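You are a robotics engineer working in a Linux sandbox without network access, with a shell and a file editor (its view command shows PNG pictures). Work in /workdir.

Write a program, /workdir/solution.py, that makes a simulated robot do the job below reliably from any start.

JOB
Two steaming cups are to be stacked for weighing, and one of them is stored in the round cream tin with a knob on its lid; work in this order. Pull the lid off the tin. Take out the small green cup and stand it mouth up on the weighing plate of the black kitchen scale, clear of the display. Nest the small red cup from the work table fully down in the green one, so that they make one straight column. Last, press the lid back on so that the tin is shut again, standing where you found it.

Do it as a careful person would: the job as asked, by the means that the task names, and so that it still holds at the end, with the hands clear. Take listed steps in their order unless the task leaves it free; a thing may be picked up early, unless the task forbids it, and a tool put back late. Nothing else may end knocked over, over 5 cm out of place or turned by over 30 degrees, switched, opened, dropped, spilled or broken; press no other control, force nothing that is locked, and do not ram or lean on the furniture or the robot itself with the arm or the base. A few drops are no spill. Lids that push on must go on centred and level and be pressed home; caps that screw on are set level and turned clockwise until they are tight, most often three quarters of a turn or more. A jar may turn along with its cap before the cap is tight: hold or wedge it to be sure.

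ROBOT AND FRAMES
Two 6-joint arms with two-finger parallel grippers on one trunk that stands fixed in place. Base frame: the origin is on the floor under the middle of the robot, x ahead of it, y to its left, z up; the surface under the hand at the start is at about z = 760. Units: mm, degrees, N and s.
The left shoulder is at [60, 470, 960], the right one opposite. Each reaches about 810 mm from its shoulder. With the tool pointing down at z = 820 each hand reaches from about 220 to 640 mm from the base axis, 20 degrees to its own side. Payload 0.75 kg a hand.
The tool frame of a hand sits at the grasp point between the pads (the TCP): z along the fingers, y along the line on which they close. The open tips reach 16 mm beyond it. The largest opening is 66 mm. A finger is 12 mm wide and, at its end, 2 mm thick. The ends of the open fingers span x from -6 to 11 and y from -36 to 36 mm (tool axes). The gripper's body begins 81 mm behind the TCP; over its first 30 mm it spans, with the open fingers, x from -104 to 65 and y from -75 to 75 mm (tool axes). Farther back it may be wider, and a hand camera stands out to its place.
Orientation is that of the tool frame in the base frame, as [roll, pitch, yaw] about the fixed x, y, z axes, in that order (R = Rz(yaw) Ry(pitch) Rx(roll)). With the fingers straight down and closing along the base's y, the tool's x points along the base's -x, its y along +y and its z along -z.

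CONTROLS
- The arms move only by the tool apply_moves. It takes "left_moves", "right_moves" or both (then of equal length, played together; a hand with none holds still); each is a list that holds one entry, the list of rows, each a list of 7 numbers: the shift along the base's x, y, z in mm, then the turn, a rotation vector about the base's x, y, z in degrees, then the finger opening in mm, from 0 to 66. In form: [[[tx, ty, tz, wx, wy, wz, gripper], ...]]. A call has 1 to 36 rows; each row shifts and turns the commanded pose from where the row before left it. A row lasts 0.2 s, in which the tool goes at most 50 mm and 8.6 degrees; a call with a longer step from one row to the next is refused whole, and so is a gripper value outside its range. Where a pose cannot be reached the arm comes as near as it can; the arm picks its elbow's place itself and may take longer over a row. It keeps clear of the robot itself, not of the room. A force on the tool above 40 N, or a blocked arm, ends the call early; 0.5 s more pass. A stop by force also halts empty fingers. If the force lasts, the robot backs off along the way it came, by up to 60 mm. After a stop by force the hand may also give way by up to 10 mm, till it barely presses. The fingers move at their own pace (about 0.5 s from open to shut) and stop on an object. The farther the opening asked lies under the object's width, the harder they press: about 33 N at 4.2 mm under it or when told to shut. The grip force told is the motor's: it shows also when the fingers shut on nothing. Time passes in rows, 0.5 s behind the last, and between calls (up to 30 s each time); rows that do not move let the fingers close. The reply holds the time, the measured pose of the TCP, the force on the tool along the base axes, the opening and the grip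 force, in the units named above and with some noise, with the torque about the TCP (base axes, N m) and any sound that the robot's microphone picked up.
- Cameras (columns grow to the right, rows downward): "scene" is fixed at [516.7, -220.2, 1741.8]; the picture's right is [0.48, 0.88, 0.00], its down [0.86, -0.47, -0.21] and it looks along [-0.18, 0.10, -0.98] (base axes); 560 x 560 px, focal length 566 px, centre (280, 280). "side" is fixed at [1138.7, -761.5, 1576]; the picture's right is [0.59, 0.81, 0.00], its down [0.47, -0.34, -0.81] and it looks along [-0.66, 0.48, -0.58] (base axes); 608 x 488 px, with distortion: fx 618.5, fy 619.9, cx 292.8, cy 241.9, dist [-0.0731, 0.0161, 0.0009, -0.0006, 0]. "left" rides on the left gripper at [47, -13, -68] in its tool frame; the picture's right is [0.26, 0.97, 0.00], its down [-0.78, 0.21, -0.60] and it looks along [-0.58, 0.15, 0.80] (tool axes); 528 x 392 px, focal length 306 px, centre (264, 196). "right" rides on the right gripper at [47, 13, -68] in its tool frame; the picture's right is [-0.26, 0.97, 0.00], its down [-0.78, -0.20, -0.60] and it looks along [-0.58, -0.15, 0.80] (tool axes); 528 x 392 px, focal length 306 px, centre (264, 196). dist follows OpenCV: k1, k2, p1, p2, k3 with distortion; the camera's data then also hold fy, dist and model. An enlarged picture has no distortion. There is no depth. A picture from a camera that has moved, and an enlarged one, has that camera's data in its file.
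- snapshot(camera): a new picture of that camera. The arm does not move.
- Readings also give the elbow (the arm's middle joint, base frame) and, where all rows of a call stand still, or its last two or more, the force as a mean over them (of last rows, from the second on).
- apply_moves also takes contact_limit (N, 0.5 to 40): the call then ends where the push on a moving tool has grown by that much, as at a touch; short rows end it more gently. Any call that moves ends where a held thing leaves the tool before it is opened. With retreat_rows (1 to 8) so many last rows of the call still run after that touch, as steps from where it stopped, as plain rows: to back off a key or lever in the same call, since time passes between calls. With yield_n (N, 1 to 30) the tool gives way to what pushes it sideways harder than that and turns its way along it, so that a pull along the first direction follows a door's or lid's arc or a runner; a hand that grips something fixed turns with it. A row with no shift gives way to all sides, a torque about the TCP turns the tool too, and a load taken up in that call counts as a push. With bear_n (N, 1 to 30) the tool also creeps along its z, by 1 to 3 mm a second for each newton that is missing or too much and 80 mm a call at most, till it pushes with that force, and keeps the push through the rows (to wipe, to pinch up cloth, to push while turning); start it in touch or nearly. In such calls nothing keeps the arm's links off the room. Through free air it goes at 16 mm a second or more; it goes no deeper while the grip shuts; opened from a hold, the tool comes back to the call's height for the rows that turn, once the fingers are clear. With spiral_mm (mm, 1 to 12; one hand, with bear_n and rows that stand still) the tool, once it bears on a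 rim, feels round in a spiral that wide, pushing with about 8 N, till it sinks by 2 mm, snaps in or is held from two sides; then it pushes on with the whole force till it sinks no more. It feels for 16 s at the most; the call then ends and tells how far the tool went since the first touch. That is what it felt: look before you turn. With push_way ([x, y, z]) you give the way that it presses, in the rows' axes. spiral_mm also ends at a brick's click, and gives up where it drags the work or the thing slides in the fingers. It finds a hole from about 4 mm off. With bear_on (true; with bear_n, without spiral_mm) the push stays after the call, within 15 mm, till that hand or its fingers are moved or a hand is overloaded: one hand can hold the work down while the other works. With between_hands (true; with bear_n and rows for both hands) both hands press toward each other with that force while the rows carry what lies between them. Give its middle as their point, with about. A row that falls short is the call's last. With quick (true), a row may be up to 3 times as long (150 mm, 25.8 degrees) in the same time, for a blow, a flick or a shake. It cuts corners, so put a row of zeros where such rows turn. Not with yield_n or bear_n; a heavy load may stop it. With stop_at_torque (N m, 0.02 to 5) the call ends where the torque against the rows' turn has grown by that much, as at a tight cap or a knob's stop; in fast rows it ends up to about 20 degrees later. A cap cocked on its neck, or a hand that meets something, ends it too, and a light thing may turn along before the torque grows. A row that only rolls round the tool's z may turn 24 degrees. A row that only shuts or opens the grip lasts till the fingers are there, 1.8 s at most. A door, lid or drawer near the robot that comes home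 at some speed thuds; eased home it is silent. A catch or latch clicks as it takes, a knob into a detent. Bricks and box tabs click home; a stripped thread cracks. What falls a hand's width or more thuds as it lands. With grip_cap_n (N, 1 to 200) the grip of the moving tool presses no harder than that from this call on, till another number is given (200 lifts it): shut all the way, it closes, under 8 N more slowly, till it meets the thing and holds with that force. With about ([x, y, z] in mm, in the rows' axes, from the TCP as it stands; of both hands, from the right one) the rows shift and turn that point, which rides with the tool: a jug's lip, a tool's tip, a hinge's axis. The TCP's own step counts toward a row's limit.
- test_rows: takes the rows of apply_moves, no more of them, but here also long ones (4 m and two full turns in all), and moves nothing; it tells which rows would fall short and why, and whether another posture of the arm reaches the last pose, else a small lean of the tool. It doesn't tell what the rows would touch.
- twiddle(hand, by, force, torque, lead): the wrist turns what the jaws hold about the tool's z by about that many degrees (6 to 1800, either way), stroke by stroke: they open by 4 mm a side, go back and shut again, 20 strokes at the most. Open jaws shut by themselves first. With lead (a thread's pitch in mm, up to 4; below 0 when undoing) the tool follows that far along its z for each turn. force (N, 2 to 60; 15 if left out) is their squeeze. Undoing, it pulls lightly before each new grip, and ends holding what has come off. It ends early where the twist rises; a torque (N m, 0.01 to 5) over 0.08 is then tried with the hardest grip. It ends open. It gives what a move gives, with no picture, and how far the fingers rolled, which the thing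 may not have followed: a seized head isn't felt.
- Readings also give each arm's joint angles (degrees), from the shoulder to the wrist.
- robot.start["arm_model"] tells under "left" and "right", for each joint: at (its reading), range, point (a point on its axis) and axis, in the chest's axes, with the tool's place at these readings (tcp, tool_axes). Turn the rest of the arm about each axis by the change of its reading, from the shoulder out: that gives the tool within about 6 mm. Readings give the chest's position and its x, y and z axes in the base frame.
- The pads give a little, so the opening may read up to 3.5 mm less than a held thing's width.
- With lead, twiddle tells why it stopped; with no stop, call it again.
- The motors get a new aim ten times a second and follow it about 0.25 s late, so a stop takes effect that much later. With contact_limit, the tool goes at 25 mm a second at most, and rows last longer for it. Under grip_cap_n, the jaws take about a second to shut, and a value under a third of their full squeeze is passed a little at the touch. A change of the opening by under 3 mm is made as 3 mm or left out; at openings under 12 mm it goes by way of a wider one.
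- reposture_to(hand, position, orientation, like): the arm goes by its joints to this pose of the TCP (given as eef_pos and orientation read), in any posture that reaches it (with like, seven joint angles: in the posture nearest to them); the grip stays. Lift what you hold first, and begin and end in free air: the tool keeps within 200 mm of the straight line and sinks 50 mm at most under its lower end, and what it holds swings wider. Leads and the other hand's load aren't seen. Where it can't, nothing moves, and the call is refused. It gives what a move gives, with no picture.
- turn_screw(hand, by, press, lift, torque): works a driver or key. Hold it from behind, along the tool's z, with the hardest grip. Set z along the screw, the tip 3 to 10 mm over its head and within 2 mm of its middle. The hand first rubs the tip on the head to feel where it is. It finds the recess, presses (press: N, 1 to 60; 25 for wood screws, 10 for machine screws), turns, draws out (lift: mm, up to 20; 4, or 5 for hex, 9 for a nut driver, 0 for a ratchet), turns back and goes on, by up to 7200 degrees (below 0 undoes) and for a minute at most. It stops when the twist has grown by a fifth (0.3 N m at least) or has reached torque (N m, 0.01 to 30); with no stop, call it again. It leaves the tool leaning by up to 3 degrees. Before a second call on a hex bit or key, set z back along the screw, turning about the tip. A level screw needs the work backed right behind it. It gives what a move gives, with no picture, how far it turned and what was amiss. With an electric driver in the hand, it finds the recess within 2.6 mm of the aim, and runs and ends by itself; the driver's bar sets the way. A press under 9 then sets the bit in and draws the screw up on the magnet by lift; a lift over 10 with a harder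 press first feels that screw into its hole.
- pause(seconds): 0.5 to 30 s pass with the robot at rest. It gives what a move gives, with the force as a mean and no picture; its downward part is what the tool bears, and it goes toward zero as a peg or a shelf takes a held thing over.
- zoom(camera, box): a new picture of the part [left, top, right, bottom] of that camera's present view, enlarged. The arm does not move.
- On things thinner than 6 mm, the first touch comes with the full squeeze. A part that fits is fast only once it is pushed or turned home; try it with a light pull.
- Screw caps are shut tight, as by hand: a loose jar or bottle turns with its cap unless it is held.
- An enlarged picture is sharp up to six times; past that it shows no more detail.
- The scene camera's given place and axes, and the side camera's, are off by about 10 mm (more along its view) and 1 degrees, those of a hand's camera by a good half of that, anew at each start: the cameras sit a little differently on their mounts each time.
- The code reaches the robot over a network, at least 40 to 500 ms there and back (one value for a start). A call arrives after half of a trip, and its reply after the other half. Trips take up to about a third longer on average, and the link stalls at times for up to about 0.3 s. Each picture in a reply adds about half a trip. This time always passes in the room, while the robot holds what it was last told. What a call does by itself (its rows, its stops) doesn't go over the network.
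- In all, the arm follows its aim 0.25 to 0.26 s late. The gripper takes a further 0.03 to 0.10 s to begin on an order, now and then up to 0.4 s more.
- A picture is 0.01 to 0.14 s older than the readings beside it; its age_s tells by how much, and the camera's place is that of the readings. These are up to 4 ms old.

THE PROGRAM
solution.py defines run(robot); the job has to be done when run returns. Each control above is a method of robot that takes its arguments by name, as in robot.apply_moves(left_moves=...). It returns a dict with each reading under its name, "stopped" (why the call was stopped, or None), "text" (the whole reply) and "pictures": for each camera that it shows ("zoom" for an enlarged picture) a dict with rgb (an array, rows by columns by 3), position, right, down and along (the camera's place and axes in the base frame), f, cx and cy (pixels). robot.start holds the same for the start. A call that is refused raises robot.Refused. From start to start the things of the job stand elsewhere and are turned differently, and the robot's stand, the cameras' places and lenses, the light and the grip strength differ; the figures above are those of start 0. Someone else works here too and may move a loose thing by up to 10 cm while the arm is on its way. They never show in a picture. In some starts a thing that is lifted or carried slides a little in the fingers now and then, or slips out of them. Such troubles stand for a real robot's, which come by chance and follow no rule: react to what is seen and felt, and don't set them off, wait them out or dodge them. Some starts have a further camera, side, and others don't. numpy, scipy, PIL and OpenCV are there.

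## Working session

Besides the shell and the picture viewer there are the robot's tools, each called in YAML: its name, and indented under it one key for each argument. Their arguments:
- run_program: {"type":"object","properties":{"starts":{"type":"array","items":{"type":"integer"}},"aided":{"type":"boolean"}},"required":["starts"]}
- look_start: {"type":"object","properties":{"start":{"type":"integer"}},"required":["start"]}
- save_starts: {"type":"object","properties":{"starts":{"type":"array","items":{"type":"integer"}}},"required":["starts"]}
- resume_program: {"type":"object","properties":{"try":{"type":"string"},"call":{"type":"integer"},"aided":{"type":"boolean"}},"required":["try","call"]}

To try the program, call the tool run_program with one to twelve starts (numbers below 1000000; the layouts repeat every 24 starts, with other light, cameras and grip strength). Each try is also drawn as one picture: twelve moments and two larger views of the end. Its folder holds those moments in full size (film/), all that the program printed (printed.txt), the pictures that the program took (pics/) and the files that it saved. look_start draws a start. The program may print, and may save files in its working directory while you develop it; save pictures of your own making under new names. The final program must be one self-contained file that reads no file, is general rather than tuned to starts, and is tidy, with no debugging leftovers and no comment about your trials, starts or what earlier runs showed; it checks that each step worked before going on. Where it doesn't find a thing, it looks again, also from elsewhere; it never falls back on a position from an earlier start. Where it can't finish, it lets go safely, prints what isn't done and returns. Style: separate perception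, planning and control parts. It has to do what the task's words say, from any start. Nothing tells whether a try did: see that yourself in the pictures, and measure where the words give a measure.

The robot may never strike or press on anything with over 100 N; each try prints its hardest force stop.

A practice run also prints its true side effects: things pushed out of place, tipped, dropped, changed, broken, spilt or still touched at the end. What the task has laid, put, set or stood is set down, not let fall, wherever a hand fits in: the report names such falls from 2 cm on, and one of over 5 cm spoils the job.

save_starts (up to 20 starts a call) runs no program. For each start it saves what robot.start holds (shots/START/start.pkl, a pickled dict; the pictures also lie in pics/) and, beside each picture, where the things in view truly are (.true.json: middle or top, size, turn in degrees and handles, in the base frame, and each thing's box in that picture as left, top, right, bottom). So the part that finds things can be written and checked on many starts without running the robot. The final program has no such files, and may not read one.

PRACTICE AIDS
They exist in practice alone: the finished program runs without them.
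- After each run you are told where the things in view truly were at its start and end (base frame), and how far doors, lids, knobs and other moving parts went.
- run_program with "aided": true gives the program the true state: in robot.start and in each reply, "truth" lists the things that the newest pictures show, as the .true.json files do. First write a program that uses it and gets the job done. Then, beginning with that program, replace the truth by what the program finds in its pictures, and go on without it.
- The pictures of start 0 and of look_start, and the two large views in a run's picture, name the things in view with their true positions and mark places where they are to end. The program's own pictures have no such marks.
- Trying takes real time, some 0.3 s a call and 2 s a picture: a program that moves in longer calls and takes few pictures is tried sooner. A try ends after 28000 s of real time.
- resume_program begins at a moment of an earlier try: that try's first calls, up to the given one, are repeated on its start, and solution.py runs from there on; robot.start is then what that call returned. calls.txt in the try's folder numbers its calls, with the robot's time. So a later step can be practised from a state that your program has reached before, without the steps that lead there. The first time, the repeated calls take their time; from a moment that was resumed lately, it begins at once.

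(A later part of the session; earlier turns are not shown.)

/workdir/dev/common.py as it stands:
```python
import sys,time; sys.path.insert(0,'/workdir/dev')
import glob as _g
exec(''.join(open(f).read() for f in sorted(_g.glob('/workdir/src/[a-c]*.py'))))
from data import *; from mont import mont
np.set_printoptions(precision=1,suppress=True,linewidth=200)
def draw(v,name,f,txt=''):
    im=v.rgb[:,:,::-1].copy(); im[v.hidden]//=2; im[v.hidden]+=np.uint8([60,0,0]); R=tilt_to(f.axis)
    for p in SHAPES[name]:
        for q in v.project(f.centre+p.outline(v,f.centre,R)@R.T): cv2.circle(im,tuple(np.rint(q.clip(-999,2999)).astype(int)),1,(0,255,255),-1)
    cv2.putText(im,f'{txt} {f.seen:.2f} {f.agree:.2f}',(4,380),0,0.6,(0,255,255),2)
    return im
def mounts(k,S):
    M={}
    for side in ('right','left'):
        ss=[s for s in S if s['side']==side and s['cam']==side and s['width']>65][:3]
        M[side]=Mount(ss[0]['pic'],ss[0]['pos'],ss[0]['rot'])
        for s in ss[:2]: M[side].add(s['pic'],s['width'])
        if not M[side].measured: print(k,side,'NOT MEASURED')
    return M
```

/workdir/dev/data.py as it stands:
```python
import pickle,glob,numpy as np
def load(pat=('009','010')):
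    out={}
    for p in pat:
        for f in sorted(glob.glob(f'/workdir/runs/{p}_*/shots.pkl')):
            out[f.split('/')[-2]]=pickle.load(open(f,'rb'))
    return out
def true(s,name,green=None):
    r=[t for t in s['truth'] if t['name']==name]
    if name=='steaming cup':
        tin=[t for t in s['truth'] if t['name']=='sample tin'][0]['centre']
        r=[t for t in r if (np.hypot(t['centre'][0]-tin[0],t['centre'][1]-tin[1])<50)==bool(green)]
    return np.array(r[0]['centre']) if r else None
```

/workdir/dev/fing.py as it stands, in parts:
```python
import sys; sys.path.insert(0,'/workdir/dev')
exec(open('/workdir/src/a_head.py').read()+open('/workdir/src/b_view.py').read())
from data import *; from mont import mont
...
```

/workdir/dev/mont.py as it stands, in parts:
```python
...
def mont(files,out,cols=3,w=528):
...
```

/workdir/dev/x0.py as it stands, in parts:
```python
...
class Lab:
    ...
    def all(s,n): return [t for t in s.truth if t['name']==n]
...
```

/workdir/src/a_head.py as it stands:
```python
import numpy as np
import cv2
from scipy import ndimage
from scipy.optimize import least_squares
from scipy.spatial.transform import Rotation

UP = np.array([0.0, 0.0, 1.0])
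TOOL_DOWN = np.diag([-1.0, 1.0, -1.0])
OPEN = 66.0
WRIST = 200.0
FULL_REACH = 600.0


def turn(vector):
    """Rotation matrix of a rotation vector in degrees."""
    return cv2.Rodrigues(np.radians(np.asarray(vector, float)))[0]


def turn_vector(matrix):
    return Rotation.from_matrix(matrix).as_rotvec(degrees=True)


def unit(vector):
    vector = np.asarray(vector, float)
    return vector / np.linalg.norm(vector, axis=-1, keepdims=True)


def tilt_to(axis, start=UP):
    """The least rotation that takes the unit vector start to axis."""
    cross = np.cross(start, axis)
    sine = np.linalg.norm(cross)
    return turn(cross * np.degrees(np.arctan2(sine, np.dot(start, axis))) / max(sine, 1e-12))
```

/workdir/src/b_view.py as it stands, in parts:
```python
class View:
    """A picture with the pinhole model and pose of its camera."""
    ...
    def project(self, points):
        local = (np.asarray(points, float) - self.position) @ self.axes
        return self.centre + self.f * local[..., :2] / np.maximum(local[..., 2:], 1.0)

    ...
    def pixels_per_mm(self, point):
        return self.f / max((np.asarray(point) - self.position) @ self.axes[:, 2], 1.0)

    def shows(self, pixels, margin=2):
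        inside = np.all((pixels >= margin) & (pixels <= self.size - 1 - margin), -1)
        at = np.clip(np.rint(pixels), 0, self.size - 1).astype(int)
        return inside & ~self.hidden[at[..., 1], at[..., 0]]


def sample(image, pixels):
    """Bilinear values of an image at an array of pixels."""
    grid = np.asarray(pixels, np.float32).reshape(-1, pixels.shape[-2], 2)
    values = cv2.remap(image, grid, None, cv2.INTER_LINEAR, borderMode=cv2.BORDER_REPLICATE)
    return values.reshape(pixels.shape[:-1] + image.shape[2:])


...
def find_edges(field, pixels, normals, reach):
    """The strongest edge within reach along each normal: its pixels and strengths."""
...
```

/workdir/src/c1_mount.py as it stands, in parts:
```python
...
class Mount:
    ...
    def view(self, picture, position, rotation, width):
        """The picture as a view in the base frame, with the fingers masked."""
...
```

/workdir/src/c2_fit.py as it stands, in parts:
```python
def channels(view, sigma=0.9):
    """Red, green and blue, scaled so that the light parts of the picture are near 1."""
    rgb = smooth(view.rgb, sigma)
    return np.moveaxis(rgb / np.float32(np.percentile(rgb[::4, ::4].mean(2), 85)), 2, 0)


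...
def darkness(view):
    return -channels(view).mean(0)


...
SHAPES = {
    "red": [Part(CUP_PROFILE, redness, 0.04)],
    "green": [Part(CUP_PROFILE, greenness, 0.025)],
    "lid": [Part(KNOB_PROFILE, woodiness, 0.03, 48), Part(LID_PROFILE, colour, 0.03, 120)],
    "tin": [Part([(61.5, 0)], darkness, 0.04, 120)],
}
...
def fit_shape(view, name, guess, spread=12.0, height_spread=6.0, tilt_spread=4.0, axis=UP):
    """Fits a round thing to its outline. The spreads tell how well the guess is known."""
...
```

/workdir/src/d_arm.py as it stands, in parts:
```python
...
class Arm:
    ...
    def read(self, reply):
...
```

View /workdir/view/m.png

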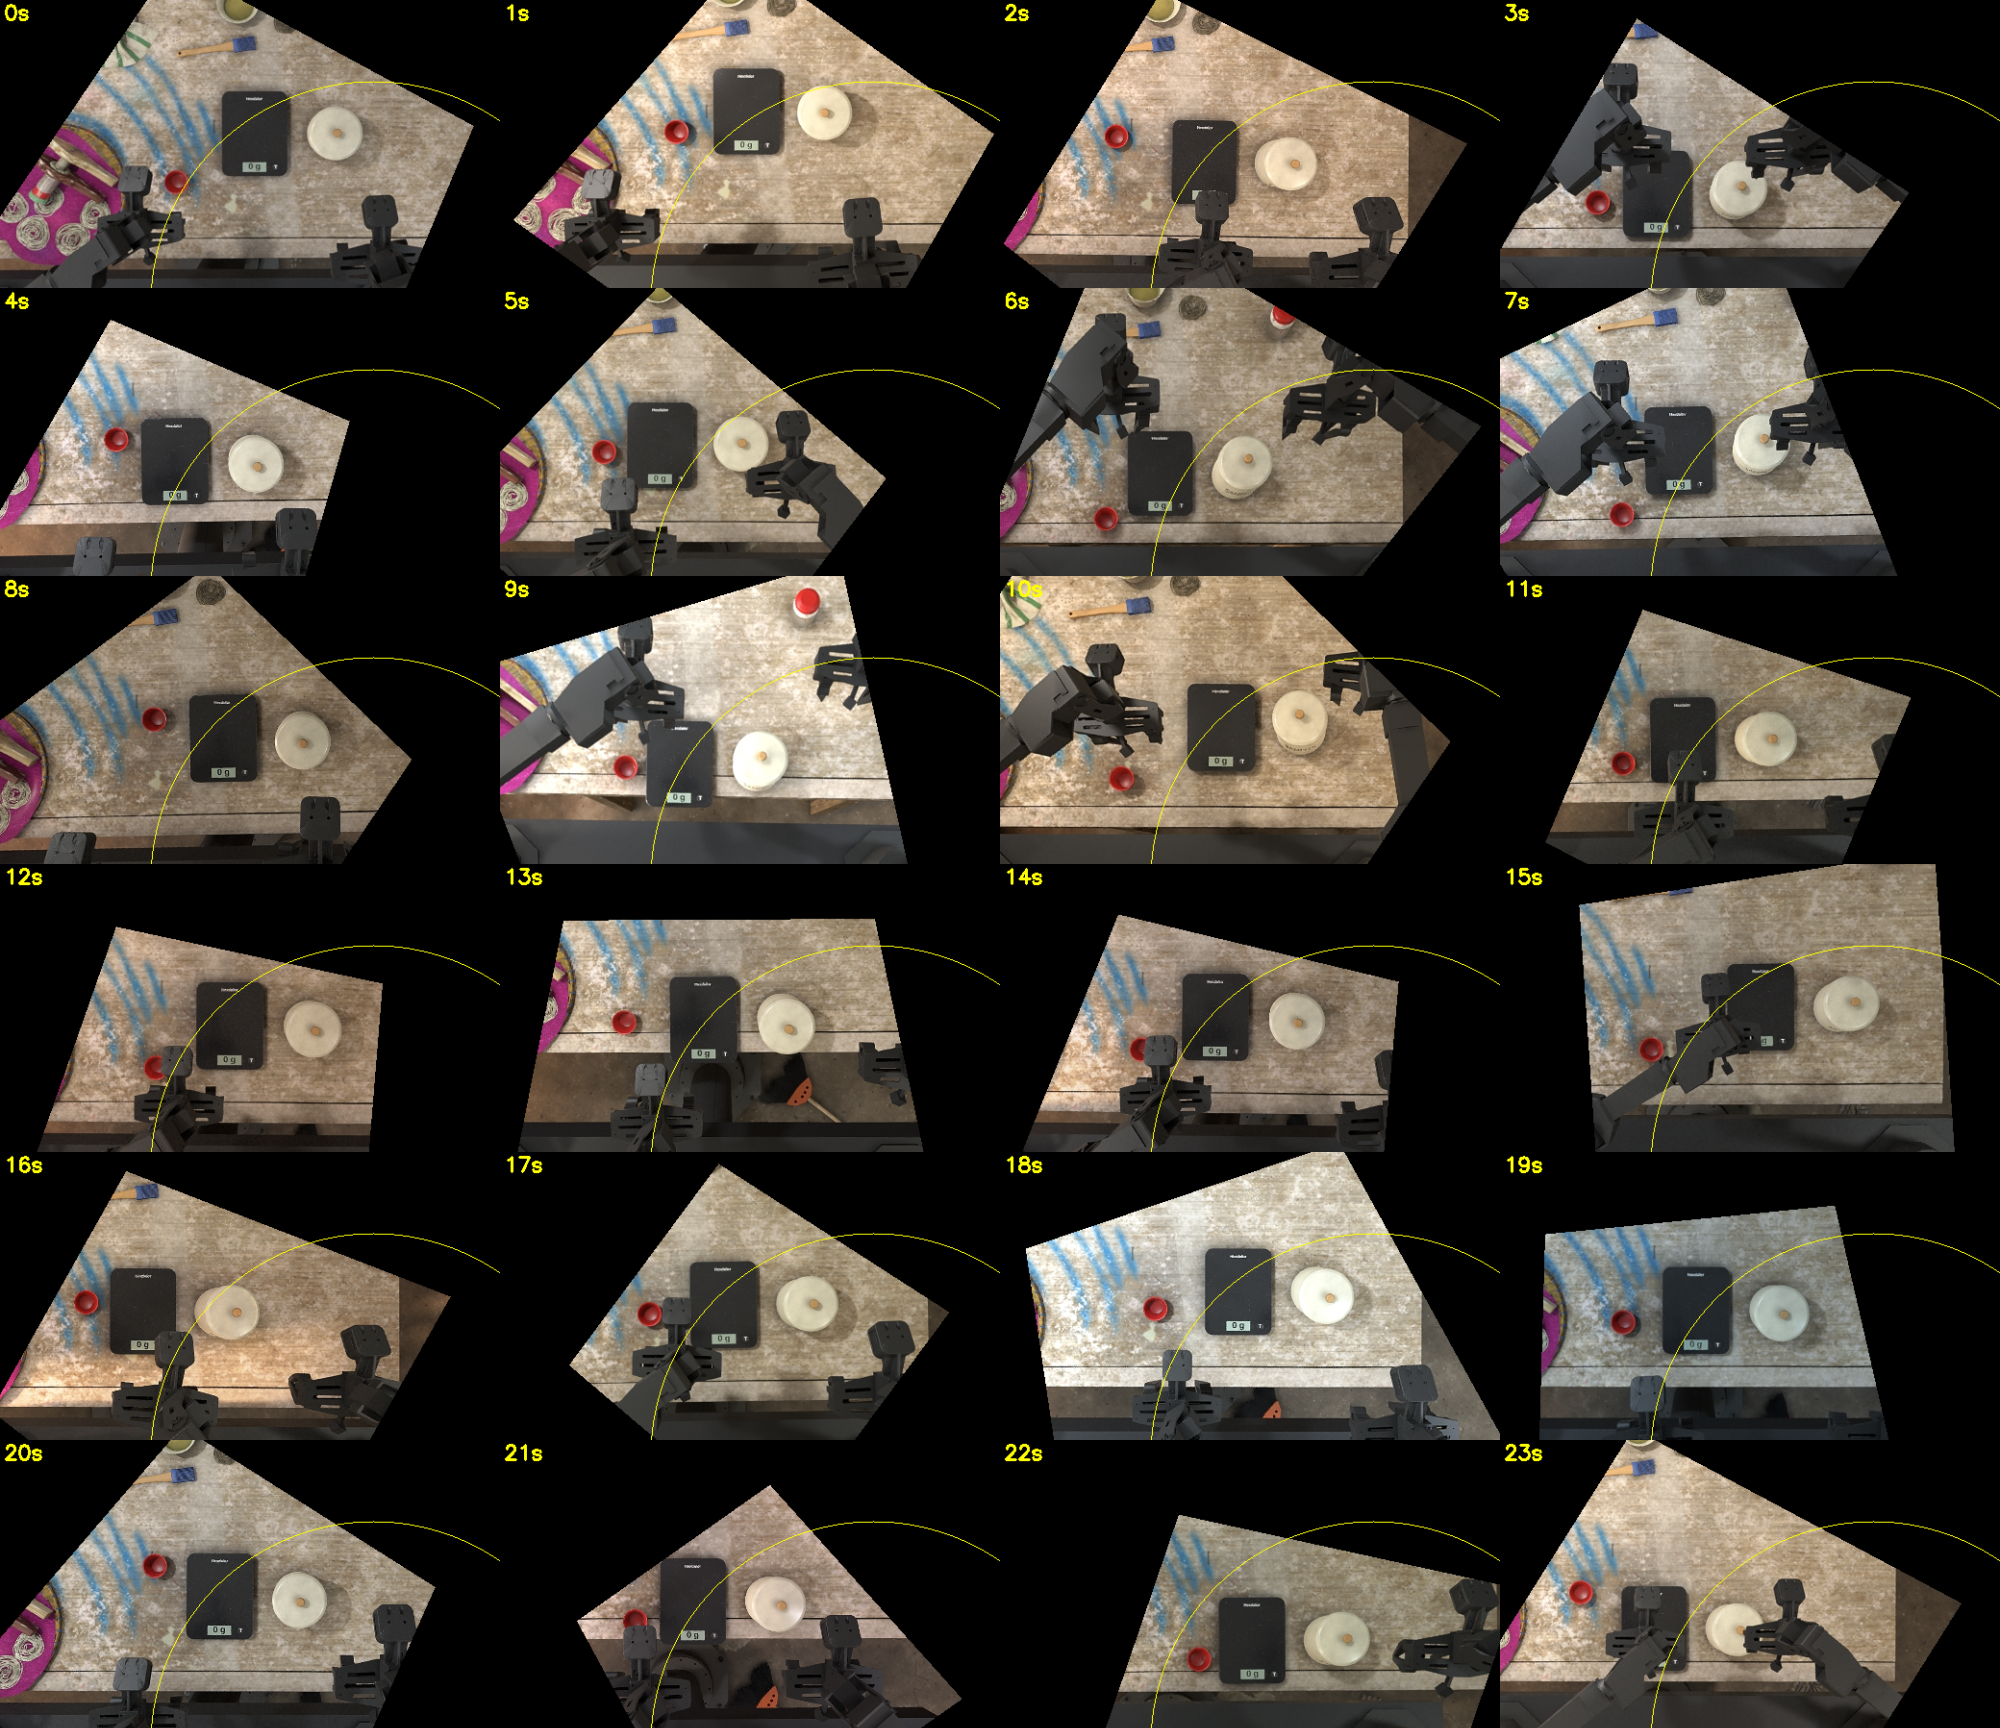

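```bash
cd /workdir && cat > src/c3_find.py <<'EOF'


class Plan:
    """A view resampled onto a level plane, as seen from straight above."""

    def __init__(self, view, height, step, low=(130, -780), high=(800, 620)):
        x, y = np.meshgrid(np.arange(low[0], high[0], step), np.arange(low[1], high[1], step), indexing="ij")
        self.points = np.dstack([x, y, np.full(x.shape, height)]).astype(float)
        self.pixels = view.project(self.points)
        self.shown = view.shows(self.pixels)
        self.step = step

    def image(self, field):
        return sample(np.ascontiguousarray(field), self.pixels)

    def ring_mean(self, image, inner, outer):
        """The mean of what is shown between two radii around each point, and its share of the ring."""
        half = int(outer / self.step)
        radius = np.hypot(*np.mgrid[-half:half + 1, -half:half + 1]) * self.step
        ring = np.float32((radius >= inner) & (radius <= outer))
        total, share = (cv2.filter2D(np.float32(a), -1, ring / ring.sum(), borderType=cv2.BORDER_CONSTANT)
                        for a in (image * self.shown, self.shown))
        return total / np.maximum(share, 1e-3), share

    def peaks(self, score, count, apart):
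        best = (score == ndimage.maximum_filter(score, int(apart / self.step))) & (score > 0)
        return self.points[best][np.argsort(-score[best])[:count]]


def blobs(view, part, radius, height, count):
    """Places where a disc of the part's colour stands out from its surroundings."""
    plan = Plan(view, height, 2.5)
    image = plan.image(part.field(view))
    inside, share = plan.ring_mean(image, 0, 0.9 * radius)
    around = plan.ring_mean(image, 1.25 * radius, 1.25 * radius + 14)[0]
    spread = np.sqrt(np.maximum(plan.ring_mean(image ** 2, 1.25 * radius, 1.25 * radius + 14)[0] - around ** 2, 0))
    return plan.peaks((inside - around - spread - part.contrast) * (share > 0.5), count, 2 * radius)


def find_round(view, name, heights):
    """The centre of a round thing that stands anywhere in the view at one of the heights, or None."""
    part = SHAPES[name][0]
    radius = np.linalg.norm(part.points[:, :2], axis=1).max()
    best, centre = 0.45, None
    for height in heights:
        for guess in blobs(view, part, radius, height, 3):
            fit = fit_shape(view, name, guess, 10, 2, 2)
            if fit.seen > 0.4 and fit.agree > best:
                best, centre = fit.agree, fit.centre
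    return centre


def scale_outline():
    """Points on the scale's edges and their outward normals; its x runs from the display to the plate."""
    points, normals = [], []
    for normal in np.array([[1, 0, 0], [-1, 0, 0], [0, 1, 0], [0, -1, 0]]):
        along = np.cross(UP, normal)
        for shift in np.arange(-1, 1.01, 0.125) * (abs(along @ SCALE_HALF) - 18):
            points.append(normal * SCALE_HALF + along * shift)
            normals.append(normal)
    return np.array(points), np.array(normals)


class Scale:
    """The pose of the scale, fitted to its outline from a guess."""

    def __init__(self, view, centre, yaw):
        points, outward = scale_outline()
        dark = np.ascontiguousarray(darkness(view))
        state = np.r_[centre[:2], yaw]

        def outline(x, margin=0.0):
            return view.project([x[0], x[1], centre[2]] + (points + margin * outward) @ turn(UP * x[2]).T)

        for reach in np.maximum(np.array([14, 7, 4]) * view.pixels_per_mm(centre), 2.5):
            pixels = outline(state)
            normals = unit(outline(state, 1.0) - pixels)
            found, strength = find_edges(dark, pixels, normals, reach)
            used = (strength > 0.08) & view.shows(pixels)

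            def misfit(x):
                return np.r_[((found - outline(x)) * normals).sum(1) * used, 0.02 * (x - state)]
            state = least_squares(misfit, state, loss="cauchy", f_scale=0.25 * reach, max_nfev=20).x
        self.agree = (used & (np.abs(misfit(state)[:-3]) < 0.7 * reach)).mean()
        self.centre, self.yaw = np.r_[state[:2], centre[2]], state[2]
        self.plate = self.centre + turn(UP * self.yaw) @ [PLATE_SHIFT, 0, 0]

    def distance(self, points):
        """How far points lie outside the scale's outline; below zero inside."""
        beyond = np.abs((points - self.centre) @ turn(UP * self.yaw))[..., :2] - SCALE_HALF[:2]
        return beyond.max(-1)


def find_scale(view):
    """The black scale with its light display, anywhere in the view, or None."""
    plan = Plan(view, TABLE + SCALE_HEIGHT, 5.0, (50, -860), (900, 700))
    image = np.where(plan.shown, np.clip(-plan.image(darkness(view)), 0, 0.7), 0.5).astype(np.float32)
    grid = np.dstack([*np.mgrid[-32:33, -32:33] * plan.step, np.zeros((65, 65))])
    best = (0.0, None, None)
    for yaw in range(-180, 180, 10):
        local = grid @ turn(UP * yaw)
        beyond = (np.abs(local)[..., :2] - SCALE_HALF[:2]).max(-1)
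        display = np.all(np.abs(local - [-86, 0, 0]) < [14, 31, 1], -1)
        pattern = np.float32((beyond > 0) | display)
        weight = np.float32(beyond < 25) * (1 + 2 * display)
        pattern = weight * (pattern - (weight * pattern).sum() / weight.sum())
        score = cv2.filter2D(image, -1, np.float32(2 * pattern / np.abs(pattern).sum()))
        at = np.unravel_index(score.argmax(), score.shape)
        best = max(best, (score[at], plan.points[at], yaw), key=lambda entry: entry[0])
    if best[0] < 0.15:
        return None
    scale = Scale(view, *best[1:])
    scale.score = best[0]
    return scale if scale.agree > 0.5 else None
EOF
python3 - <<'EOF'
s=open('/workdir/src/a_head.py').read()
s=s.replace("FULL_REACH = 600.0\n","FULL_REACH = 600.0\n\nTABLE = 760.0\nSCALE_HALF = np.array([110.0, 85.0, 0.0])\nSCALE_HEIGHT = 18.0\nPLATE_SHIFT = 18.0\n")
open('/workdir/src/a_head.py','w').write(s)
EOF
cat > dev/t6.py <<'EOF'
from common import *
import json
for i in range(24):
    st=pickle.load(open(f'/workdir/shots/{i}/start.pkl','rb')); T={}
    for f in glob.glob(f'/workdir/shots/{i}/pics/*.true.json'):
        for t in json.load(open(f))['things']: T[t['name']]=np.array(t.get('centre',t.get('top')))
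    for cam in ('scene','side'):
        v=View(st['pictures'][cam]); t=time.time()
        lid=find_round(v,'lid',[865]); red=find_round(v,'red',[789]); sc=find_scale(v); gr=find_round(v,'green',[793]); tin=find_round(v,'tin',[840])
        e=lambda a,b: '%-18s'%(None if a is None else str(np.round((a-b)[:2])))
        print(i,cam,'lid',e(lid,T['lid']),'red',e(red,T['steaming cup']),'scale',e(sc and sc.plate,T['kitchen scale pan']),sc and '%.0f %.2f %.2f'%(sc.yaw,sc.agree,sc.score),gr,tin,'%.1fs'%(time.time()-t))
EOF
python3 dev/t6.py
```

```text
0 scene lid [-20.   1.]        red [-21.  -4.]        scale [-23.  -4.]        0 0.54 0.35 None None 0.7s
0 side lid [-7.  8.]          red [-13.  15.]        scale None               None None [576.3 552.8 840. ] 0.7s
1 scene lid [13. 16.]          red [16. 16.]          scale [15. 16.]          0 0.69 0.32 [373.6 371.4 793.1] None 0.7s
1 side lid [-3. -3.]          red [-3. -1.]          scale [-3. -2.]          0 0.63 0.38 None None 0.7s
2 scene lid None               red [-18.  12.]        scale [-23.  15.]        -1 0.74 0.29 None None 0.7s
2 side lid [5. 2.]            red [7. 2.]            scale [6. 2.]            -0 0.65 0.34 None [749.1 163.  840.1] 0.6s
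3 scene lid [6. 4.]            red [6. 5.]            scale [-6.  4.]          -0 0.53 0.31 None None 0.7s
3 side lid [ 6. -4.]          red [ 8. -2.]          scale None               None None None 0.7s
4 scene lid [-3.  4.]          red [-9.  6.]          scale [-7.  5.]          1 0.79 0.36 None None 0.7s
4 side lid [-9.  6.]          red [-11.  11.]        scale [-11.  12.]        0 0.72 0.37 None None 0.6s
5 scene lid [-8.  9.]          red [-8.  8.]          scale [-9.  7.]          -0 0.60 0.32 None None 0.7s
5 side lid None               red None               scale [-1.  4.]          1 0.60 0.36 [348.8 585.8 793. ] None 0.7s
6 scene lid [-14.   0.]        red [-13.  -5.]        scale [-14.  -7.]        0 0.51 0.31 [298.4 476.7 793. ] None 0.7s
6 side lid [-2. -6.]          red [-3. -5.]          scale [-9. -7.]          -0 0.51 0.34 [253.5 532.8 793.1] None 0.7s
7 scene lid None               red [-2. -4.]          scale None               None None None 0.7s
7 side lid [ 17. -19.]        red [ 24. -25.]        scale None               None [296.9 452.4 792.9] None 0.7s
8 scene lid [-12.  -8.]        red [-19.  -3.]        scale [-16.  -6.]        1 0.72 0.37 None None 0.7s
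8 side lid [7. 8.]            red [ 7. 11.]          scale [8. 8.]            0 0.69 0.31 None None 0.7s
9 scene lid [24. -7.]          red [31. -8.]          scale [ 29. -10.]        -1 0.53 0.22 None None 0.7s
9 side lid [3. 8.]            red [9. 5.]            scale [8. 3.]            -1 0.51 0.28 None None 0.6s
10 scene lid [ 1. 11.]          red [-0. 23.]          scale None               None None None 0.7s
10 side lid [2. 4.]            red [3. 4.]            scale [3. 5.]            0 0.60 0.34 None None 0.7s
11 scene lid [ 15. -10.]        red [ 11. -14.]        scale [-24. -15.]        -179 0.51 0.29 None None 0.6s
11 side lid None               red [ -2. -14.]        scale [ -4. -14.]        2 0.69 0.36 None None 0.7s
12 scene lid [-16. -21.]        red [-17. -14.]        scale [-16. -18.]        -0 0.63 0.37 None None 0.6s
12 side lid [-5.  9.]          red [-4.  8.]          scale None               None None [616.5 600.7 840. ] 0.7s
13 scene lid [ 10. -20.]        red [ 10. -17.]        scale None               None [480.5 367.  793. ] None 0.7s
13 side lid [-15. -11.]        red [-18. -10.]        scale None               None None None 0.6s
14 scene lid [  4. -18.]        red [  7. -15.]        scale [  5. -18.]        -1 0.78 0.37 None None 0.6s
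14 side lid [-1. -6.]          red [ 1. -9.]          scale None               None None None 0.7s
15 scene lid None               red [ 23. -36.]        scale [ 27. -38.]        0 0.53 0.28 None None 0.6s
15 side lid [-15. -10.]        red [-19.  -5.]        scale [-17.  -7.]        1 0.74 0.28 None None 0.7s
16 scene lid [-14.   4.]        red [-12.   5.]        scale [-13.   3.]        -1 0.75 0.33 None None 0.7s
16 side lid [-7. 16.]          red [-6. 23.]          scale None               None None None 0.7s
17 scene lid [ 7. -6.]          red [ 1. -2.]          scale [  4. -13.]        1 0.60 0.30 None None 0.5s
17 side lid None               red [14.  5.]          scale [15.  9.]          0 0.63 0.22 None None 0.7s
18 scene lid [-11.   6.]        red [-9.  9.]          scale [-9.  8.]          -0 0.84 0.37 None None 0.7s
18 side lid None               red [ 5. 13.]          scale None               None None None 0.7s
19 scene lid [-6. -1.]          red [-6.  5.]          scale [-6.  2.]          -0 0.66 0.38 None None 0.7s
19 side lid [ 7. 16.]          red [ 9. 14.]          scale [ 9. 16.]          -1 0.66 0.37 None None 0.7s
20 scene lid [-4.  7.]          red [-1.  8.]          scale [-3.  8.]          -0 0.79 0.35 None None 0.7s
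20 side lid [-1. 13.]          red [-1.  5.]          scale None               None None None 0.6s
21 scene lid [-14.  10.]        red [-15.  11.]        scale [-16.   9.]        -0 0.63 0.25 None None 0.6s
21 side lid [ 3. -1.]          red [ 4. -1.]          scale None               None None None 0.7s
22 scene lid [0. 9.]            red [-2. 11.]          scale [-2. 10.]          1 0.94 0.36 None None 0.6s
22 side lid [13.  0.]          red [18.  3.]          scale [17.  1.]          -0 0.68 0.31 None None 0.7s
23 scene lid None               red [20. 11.]          scale None               None [341.3 499.  793. ] None 0.7s
23 side lid None               red [-3. -0.]          scale [-4. -3.]          -0 0.69 0.39 None None 0.7s
```

```bash
cd /workdir && cat > dev/t7.py <<'EOF'
from common import *
import json
ims=[]
for i in (2,10,13,18,15,9):
    st=pickle.load(open(f'/workdir/shots/{i}/start.pkl','rb')); T={}
    for f in glob.glob(f'/workdir/shots/{i}/pics/*.true.json'):
        for t in json.load(open(f))['things']: T[t['name']]=np.array(t.get('centre',t.get('top')))
    v=View(st['pictures']['scene']); red=find_round(v,'red',[789]); off=(red-T['steaming cup'])*[1,1,0]
    sc=Scale(v,T['kitchen scale']+[0,0,9]+off,0); f=fit_shape(v,'lid',T['lid']+[0,0,17]+off,15,2,2); print(i,sc.agree,f.seen,f.agree)
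    k=4; im=cv2.resize(v.rgb[:,:,::-1],None,fx=k,fy=k,interpolation=cv2.INTER_CUBIC); R=tilt_to(f.axis)
    P=[v.project(sc.centre+scale_outline()[0]@turn(UP*sc.yaw).T)]+[v.project(f.centre+p.outline(v,f.centre,R)@R.T) for p in SHAPES['lid']]
    for q in np.vstack(P): cv2.circle(im,tuple(np.rint(q*k+(k-1)/2).astype(int)),1,(0,0,255),-1)
    c=(v.project(sc.centre-[0,90,0])*k).astype(int); ims.append(im[max(c[1]-420,0):c[1]+420,max(c[0]-500,0):c[0]+500])
mont(ims,'/workdir/view/m.png',3,660)
EOF
python3 dev/t7.py
```

```text
2 0.7794117647058824 1.0 0.35833333333333334
10 0.5735294117647058 1.0 0.4666666666666667
13 0.5441176470588235 1.0 0.5333333333333333
18 0.8823529411764706 1.0 0.5666666666666667
15 0.5735294117647058 1.0 0.36666666666666664
9 0.5147058823529411 1.0 0.6833333333333333
```

View /workdir/view/m.png

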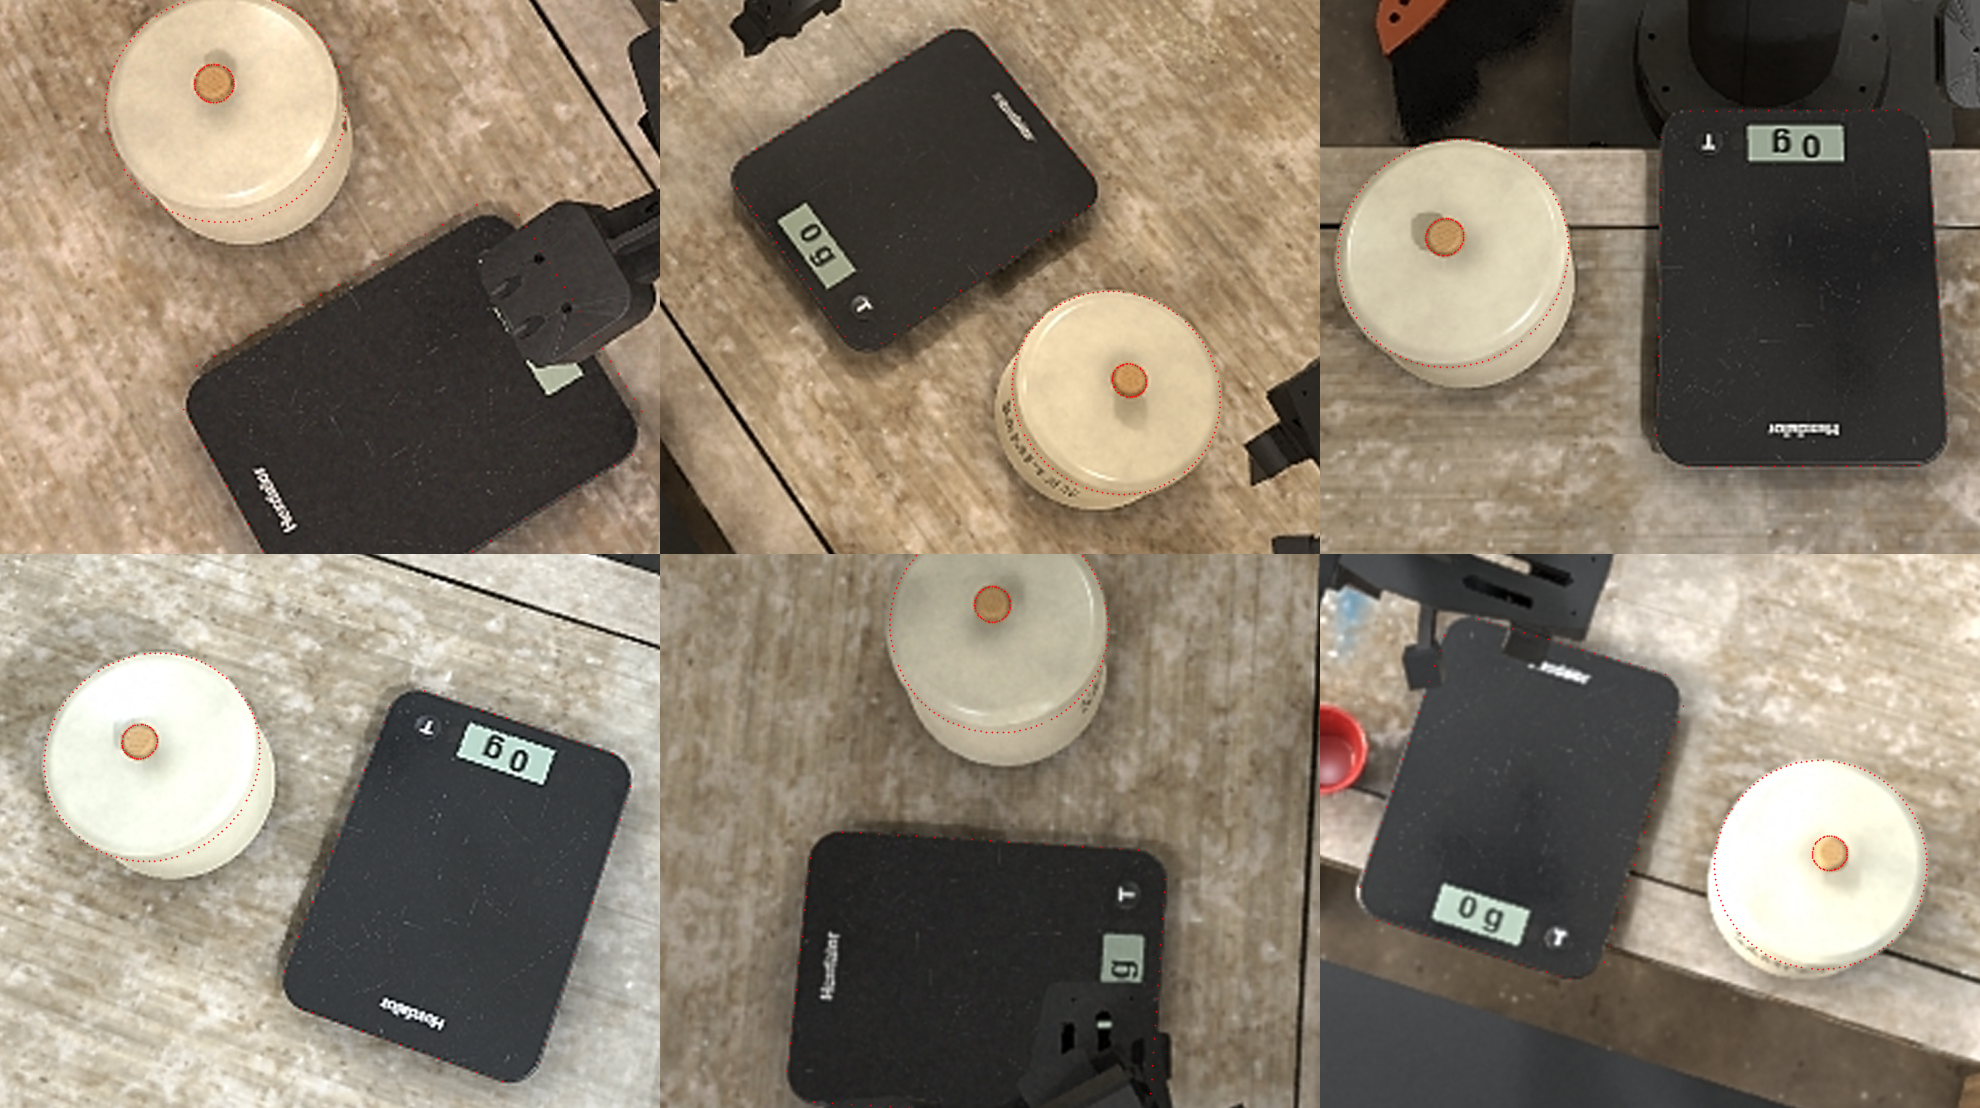

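```bash
cd /workdir && cat > dev/t8.py <<'EOF'
from common import *
import json
def tint(v,name):
    r,g,b=channels(v)
    return {'red':(r-np.maximum(g,b))/(r+0.1),'green':(g-np.maximum(r,b))/(g+0.1),'lid':(r-b)/(r+b+0.05),'tin':-np.log((r+g+b)/3+0.05)}[name]
def cand(v,name,h,rad,truth):
    plan=Plan(v,h,2.5); im=plan.image(tint(v,name))
    ins,share=plan.ring_mean(im,0,0.9*rad); a,b=1.3*rad,(50 if name=='lid' else 1.3*rad+14)
    ar=plan.ring_mean(im,a,b)[0]; sp=np.sqrt(np.maximum(plan.ring_mean(im**2,a,b)[0]-ar**2,0))
    sc={'lid':ins-ar-4*sp,'tin':ins-ar-0.5*sp}.get(name,ins-np.maximum(ar,0))*(share>0.5)
    d=np.linalg.norm(plan.points[...,:2]-truth[:2],axis=-1) if truth is not None else np.full(sc.shape,999)
    ok=plan.points[...,0]<700
    return '%s %5.2f|%5.2f'%(name,sc[d<45].max() if truth is not None else -9,sc[(d>70)&ok].max())
for i in range(24):
    st=pickle.load(open(f'/workdir/shots/{i}/start.pkl','rb')); T={}
    for f in glob.glob(f'/workdir/shots/{i}/pics/*.true.json'):
        for t in json.load(open(f))['things']: T[t['name']]=np.array(t.get('centre',t.get('top')))
    o=[]
    for cam in ('scene','side'):
        v=View(st['pictures'][cam]); o+=[cam,cand(v,'lid',865,10,T['lid']),cand(v,'red',789,30,T['steaming cup']),cand(v,'green',793,30,None),cand(v,'tin',840,61,None)]
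    print(i,*o)
for k,S in load(('010',)).items():
    M=mounts(k,S)
    for s in S:
        if s['tag'] in('scene2','tin980','lidparked','red920'):
            v=View(s['pic']) if s['cam']=='scene' else M[s['side']].view(s['pic'],s['pos'],s['rot'],s['width'])
            tr=lambda *a: true(s,*a) if true(s,'sample tin') is not None else None
            try: print(k,s['tag'],cand(v,'lid',799,10,tr('lid')),cand(v,'red',789,30,tr('steaming cup')),cand(v,'green',793,30,tr('steaming cup',1)),cand(v,'tin',840,61,tr('sample tin')))
            except Exception as e: print(k,s['tag'],e)
EOF
python3 dev/t8.py
```

```text
0 scene lid  0.19| 0.04 red  0.62| 0.22 green -9.00| 0.04 tin -9.00| 0.53 side lid  0.10|-0.00 red  0.54| 0.22 green -9.00|-0.00 tin -9.00| 0.66
1 scene lid  0.16| 0.00 red  0.63| 0.23 green -9.00|-0.00 tin -9.00| 0.43 side lid  0.10| 0.01 red  0.67| 0.12 green -9.00| 0.00 tin -9.00| 0.45
2 scene lid  0.18| 0.00 red  0.64| 0.13 green -9.00|-0.00 tin -9.00| 0.43 side lid  0.06|-0.00 red  0.68| 0.12 green -9.00| 0.02 tin -9.00| 0.48
3 scene lid  0.18| 0.00 red  0.53| 0.09 green -9.00| 0.03 tin -9.00| 0.70 side lid  0.08| 0.00 red  0.54| 0.12 green -9.00| 0.02 tin -9.00| 0.38
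4 scene lid  0.20| 0.04 red  0.61| 0.13 green -9.00| 0.03 tin -9.00| 0.50 side lid  0.13| 0.02 red  0.66| 0.23 green -9.00| 0.02 tin -9.00| 0.45
5 scene lid  0.19|-0.00 red  0.59| 0.20 green -9.00| 0.03 tin -9.00| 0.42 side lid  0.08|-0.00 red  0.46| 0.18 green -9.00|-0.00 tin -9.00| 0.54
6 scene lid  0.20| 0.00 red  0.49| 0.13 green -9.00| 0.03 tin -9.00| 0.54 side lid  0.18| 0.02 red  0.54| 0.18 green -9.00| 0.03 tin -9.00| 0.56
7 scene lid  0.13| 0.10 red  0.52| 0.15 green -9.00| 0.02 tin -9.00| 0.57 side lid  0.14| 0.01 red  0.50| 0.19 green -9.00| 0.04 tin -9.00| 0.54
8 scene lid  0.20| 0.11 red  0.58| 0.22 green -9.00| 0.02 tin -9.00| 0.62 side lid  0.12| 0.05 red  0.52| 0.29 green -9.00| 0.02 tin -9.00| 0.50
9 scene lid  0.14| 0.19 red  0.48| 0.15 green -9.00| 0.04 tin -9.00| 0.69 side lid  0.13| 0.00 red  0.54| 0.11 green -9.00| 0.03 tin -9.00| 0.42
10 scene lid  0.18| 0.06 red  0.48| 0.24 green -9.00|-0.00 tin -9.00| 0.54 side lid  0.07| 0.00 red  0.55| 0.18 green -9.00| 0.00 tin -9.00| 0.52
11 scene lid  0.18| 0.00 red  0.52| 0.09 green -9.00| 0.02 tin -9.00| 0.60 side lid  0.14| 0.00 red  0.53| 0.16 green -9.00| 0.03 tin -9.00| 0.45
12 scene lid  0.19| 0.00 red  0.50| 0.15 green -9.00|-0.00 tin -9.00| 0.53 side lid  0.09| 0.02 red  0.51| 0.20 green -9.00| 0.00 tin -9.00| 0.56
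13 scene lid  0.19| 0.01 red  0.55| 0.31 green -9.00| 0.03 tin -9.00| 0.68 side lid  0.11| 0.03 red  0.53| 0.20 green -9.00| 0.00 tin -9.00| 0.47
14 scene lid  0.19| 0.03 red  0.44| 0.11 green -9.00| 0.02 tin -9.00| 0.51 side lid  0.14|-0.00 red  0.49| 0.21 green -9.00| 0.06 tin -9.00| 0.60
15 scene lid  0.13| 0.00 red  0.57| 0.15 green -9.00| 0.03 tin -9.00| 0.29 side lid  0.11| 0.00 red  0.57| 0.20 green -9.00| 0.06 tin -9.00| 0.58
16 scene lid  0.19|-0.00 red  0.64| 0.14 green -9.00| 0.00 tin -9.00| 0.44 side lid  0.08| 0.03 red  0.61| 0.22 green -9.00| 0.03 tin -9.00| 0.64
17 scene lid  0.20| 0.00 red  0.57| 0.08 green -9.00| 0.04 tin -9.00| 0.52 side lid  0.11| 0.04 red  0.56| 0.21 green -9.00|-0.00 tin -9.00| 0.37
18 scene lid  0.17|-0.00 red  0.56| 0.25 green -9.00| 0.02 tin -9.00| 0.44 side lid  0.13|-0.00 red  0.49| 0.15 green -9.00| 0.01 tin -9.00| 0.57
19 scene lid  0.20|-0.00 red  0.58| 0.11 green -9.00| 0.03 tin -9.00| 0.56 side lid  0.13| 0.09 red  0.58| 0.14 green -9.00| 0.02 tin -9.00| 0.50
20 scene lid  0.20| 0.00 red  0.60| 0.18 green -9.00| 0.03 tin -9.00| 0.54 side lid  0.08| 0.00 red  0.68| 0.16 green -9.00| 0.02 tin -9.00| 0.40
21 scene lid  0.16| 0.00 red  0.43| 0.32 green -9.00| 0.00 tin -9.00| 0.32 side lid  0.17| 0.04 red  0.44| 0.19 green -9.00| 0.05 tin -9.00| 0.55
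22 scene lid  0.19| 0.00 red  0.55| 0.10 green -9.00| 0.06 tin -9.00| 0.44 side lid  0.16| 0.02 red  0.48| 0.21 green -9.00| 0.04 tin -9.00| 0.50
23 scene lid  0.12| 0.01 red  0.63| 0.13 green -9.00|-0.00 tin -9.00| 0.49 side lid  0.11|-0.00 red  0.65| 0.11 green -9.00| 0.01 tin -9.00| 0.59
010_start0 lidparked lid  0.20| 0.00 red  0.00| 0.04 green -9.00| 0.00 tin -0.00| 0.17
010_start0 lidparked lid  0.21| 0.00 red  0.00| 0.03 green -9.00| 0.00 tin -0.00| 0.52
010_start0 tin980 lid  0.00| 0.00 red -0.00| 0.13 green  0.46| 0.00 tin  0.45| 0.03
010_start0 scene2 lid  0.19| 0.06 red  0.62| 0.22 green  0.42| 0.04 tin  0.41| 0.51
010_start0 red920 lid -0.00| 0.00 red  0.68| 0.13 green  0.16| 0.11 tin  0.00| 0.91
010_start13 lidparked lid  0.19| 0.00 red -0.00| 0.04 green -9.00| 0.00 tin  0.00| 0.19
010_start13 lidparked lid  0.20| 0.00 red  0.00| 0.09 green  0.45| 0.00 tin -0.00| 0.42
010_start13 tin980 lid -0.00| 0.00 red -0.00| 0.06 green  0.47| 0.03 tin  0.52| 0.65
010_start13 scene2 lid  0.18| 0.00 red  0.55| 0.31 green  0.44| 0.03 tin  0.26| 0.62
010_start13 red920 lid -0.00|-0.00 red  0.56| 0.16 green -0.00|-0.00 tin  0.00| 0.31
010_start19 lidparked lid  0.19| 0.00 red -0.00| 0.04 green -9.00| 0.00 tin -0.00| 0.15
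010_start19 lidparked lid  0.21| 0.00 red -0.00| 0.06 green -0.00| 0.00 tin -0.00| 0.22
010_start19 tin980 lid -0.00|-0.00 red -0.00| 0.10 green  0.43| 0.03 tin  0.44| 0.40
010_start19 scene2 lid  0.12|-0.00 red  0.58| 0.11 green  0.40| 0.03 tin  0.40| 0.61
010_start19 red920 lid  0.00|-0.00 red  0.65| 0.07 green -0.00| 0.00 tin -0.00| 0.81
010_start22 lidparked lid  0.19| 0.00 red  0.00| 0.13 green -9.00| 0.00 tin  0.00| 0.93
010_start22 lidparked lid  0.21| 0.00 red  0.00| 0.05 green -9.00| 0.00 tin -0.00| 0.46
010_start22 tin980 lid -0.00| 0.00 red -0.00| 0.13 green  0.47| 0.01 tin  0.50| 0.47
010_start22 scene2 lid  0.18| 0.00 red  0.55| 0.08 green  0.45| 0.06 tin  0.47| 0.70
010_start22 red920 lid -0.00| 0.00 red  0.57| 0.10 green  0.12| 0.18 tin  0.87| 0.89
010_start3 lidparked lid  0.18| 0.00 red -0.00| 0.06 green -9.00| 0.01 tin -0.00| 0.08
010_start3 lidparked lid  0.20|-0.00 red -0.00| 0.05 green  0.00| 0.01 tin -0.00| 0.43
010_start3 tin980 lid  0.00| 0.00 red -0.00| 0.14 green  0.41| 0.04 tin  0.32| 0.61
010_start3 scene2 lid  0.20| 0.00 red  0.52| 0.09 green  0.43| 0.03 tin  0.38| 0.67
010_start3 red920 lid  0.00| 0.02 red  0.56| 0.15 green -0.00| 0.03 tin -0.00| 0.76
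010_start9 lidparked lid  0.20| 0.00 red -0.00| 0.04 green -9.00| 0.00 tin -0.00| 0.14
010_start9 lidparked lid  0.22| 0.00 red -0.00| 0.11 green  0.43| 0.00 tin -0.00| 0.47
010_start9 tin980 lid -0.00| 0.02 red  0.00| 0.13 green  0.43| 0.01 tin  0.54| 0.60
010_start9 scene2 lid  0.19| 0.19 red  0.48| 0.15 green  0.39| 0.04 tin  0.43| 0.36
010_start9 red920 lid -0.00| 0.02 red  0.56| 0.09 green  0.00| 0.00 tin  0.00| 0.73
```

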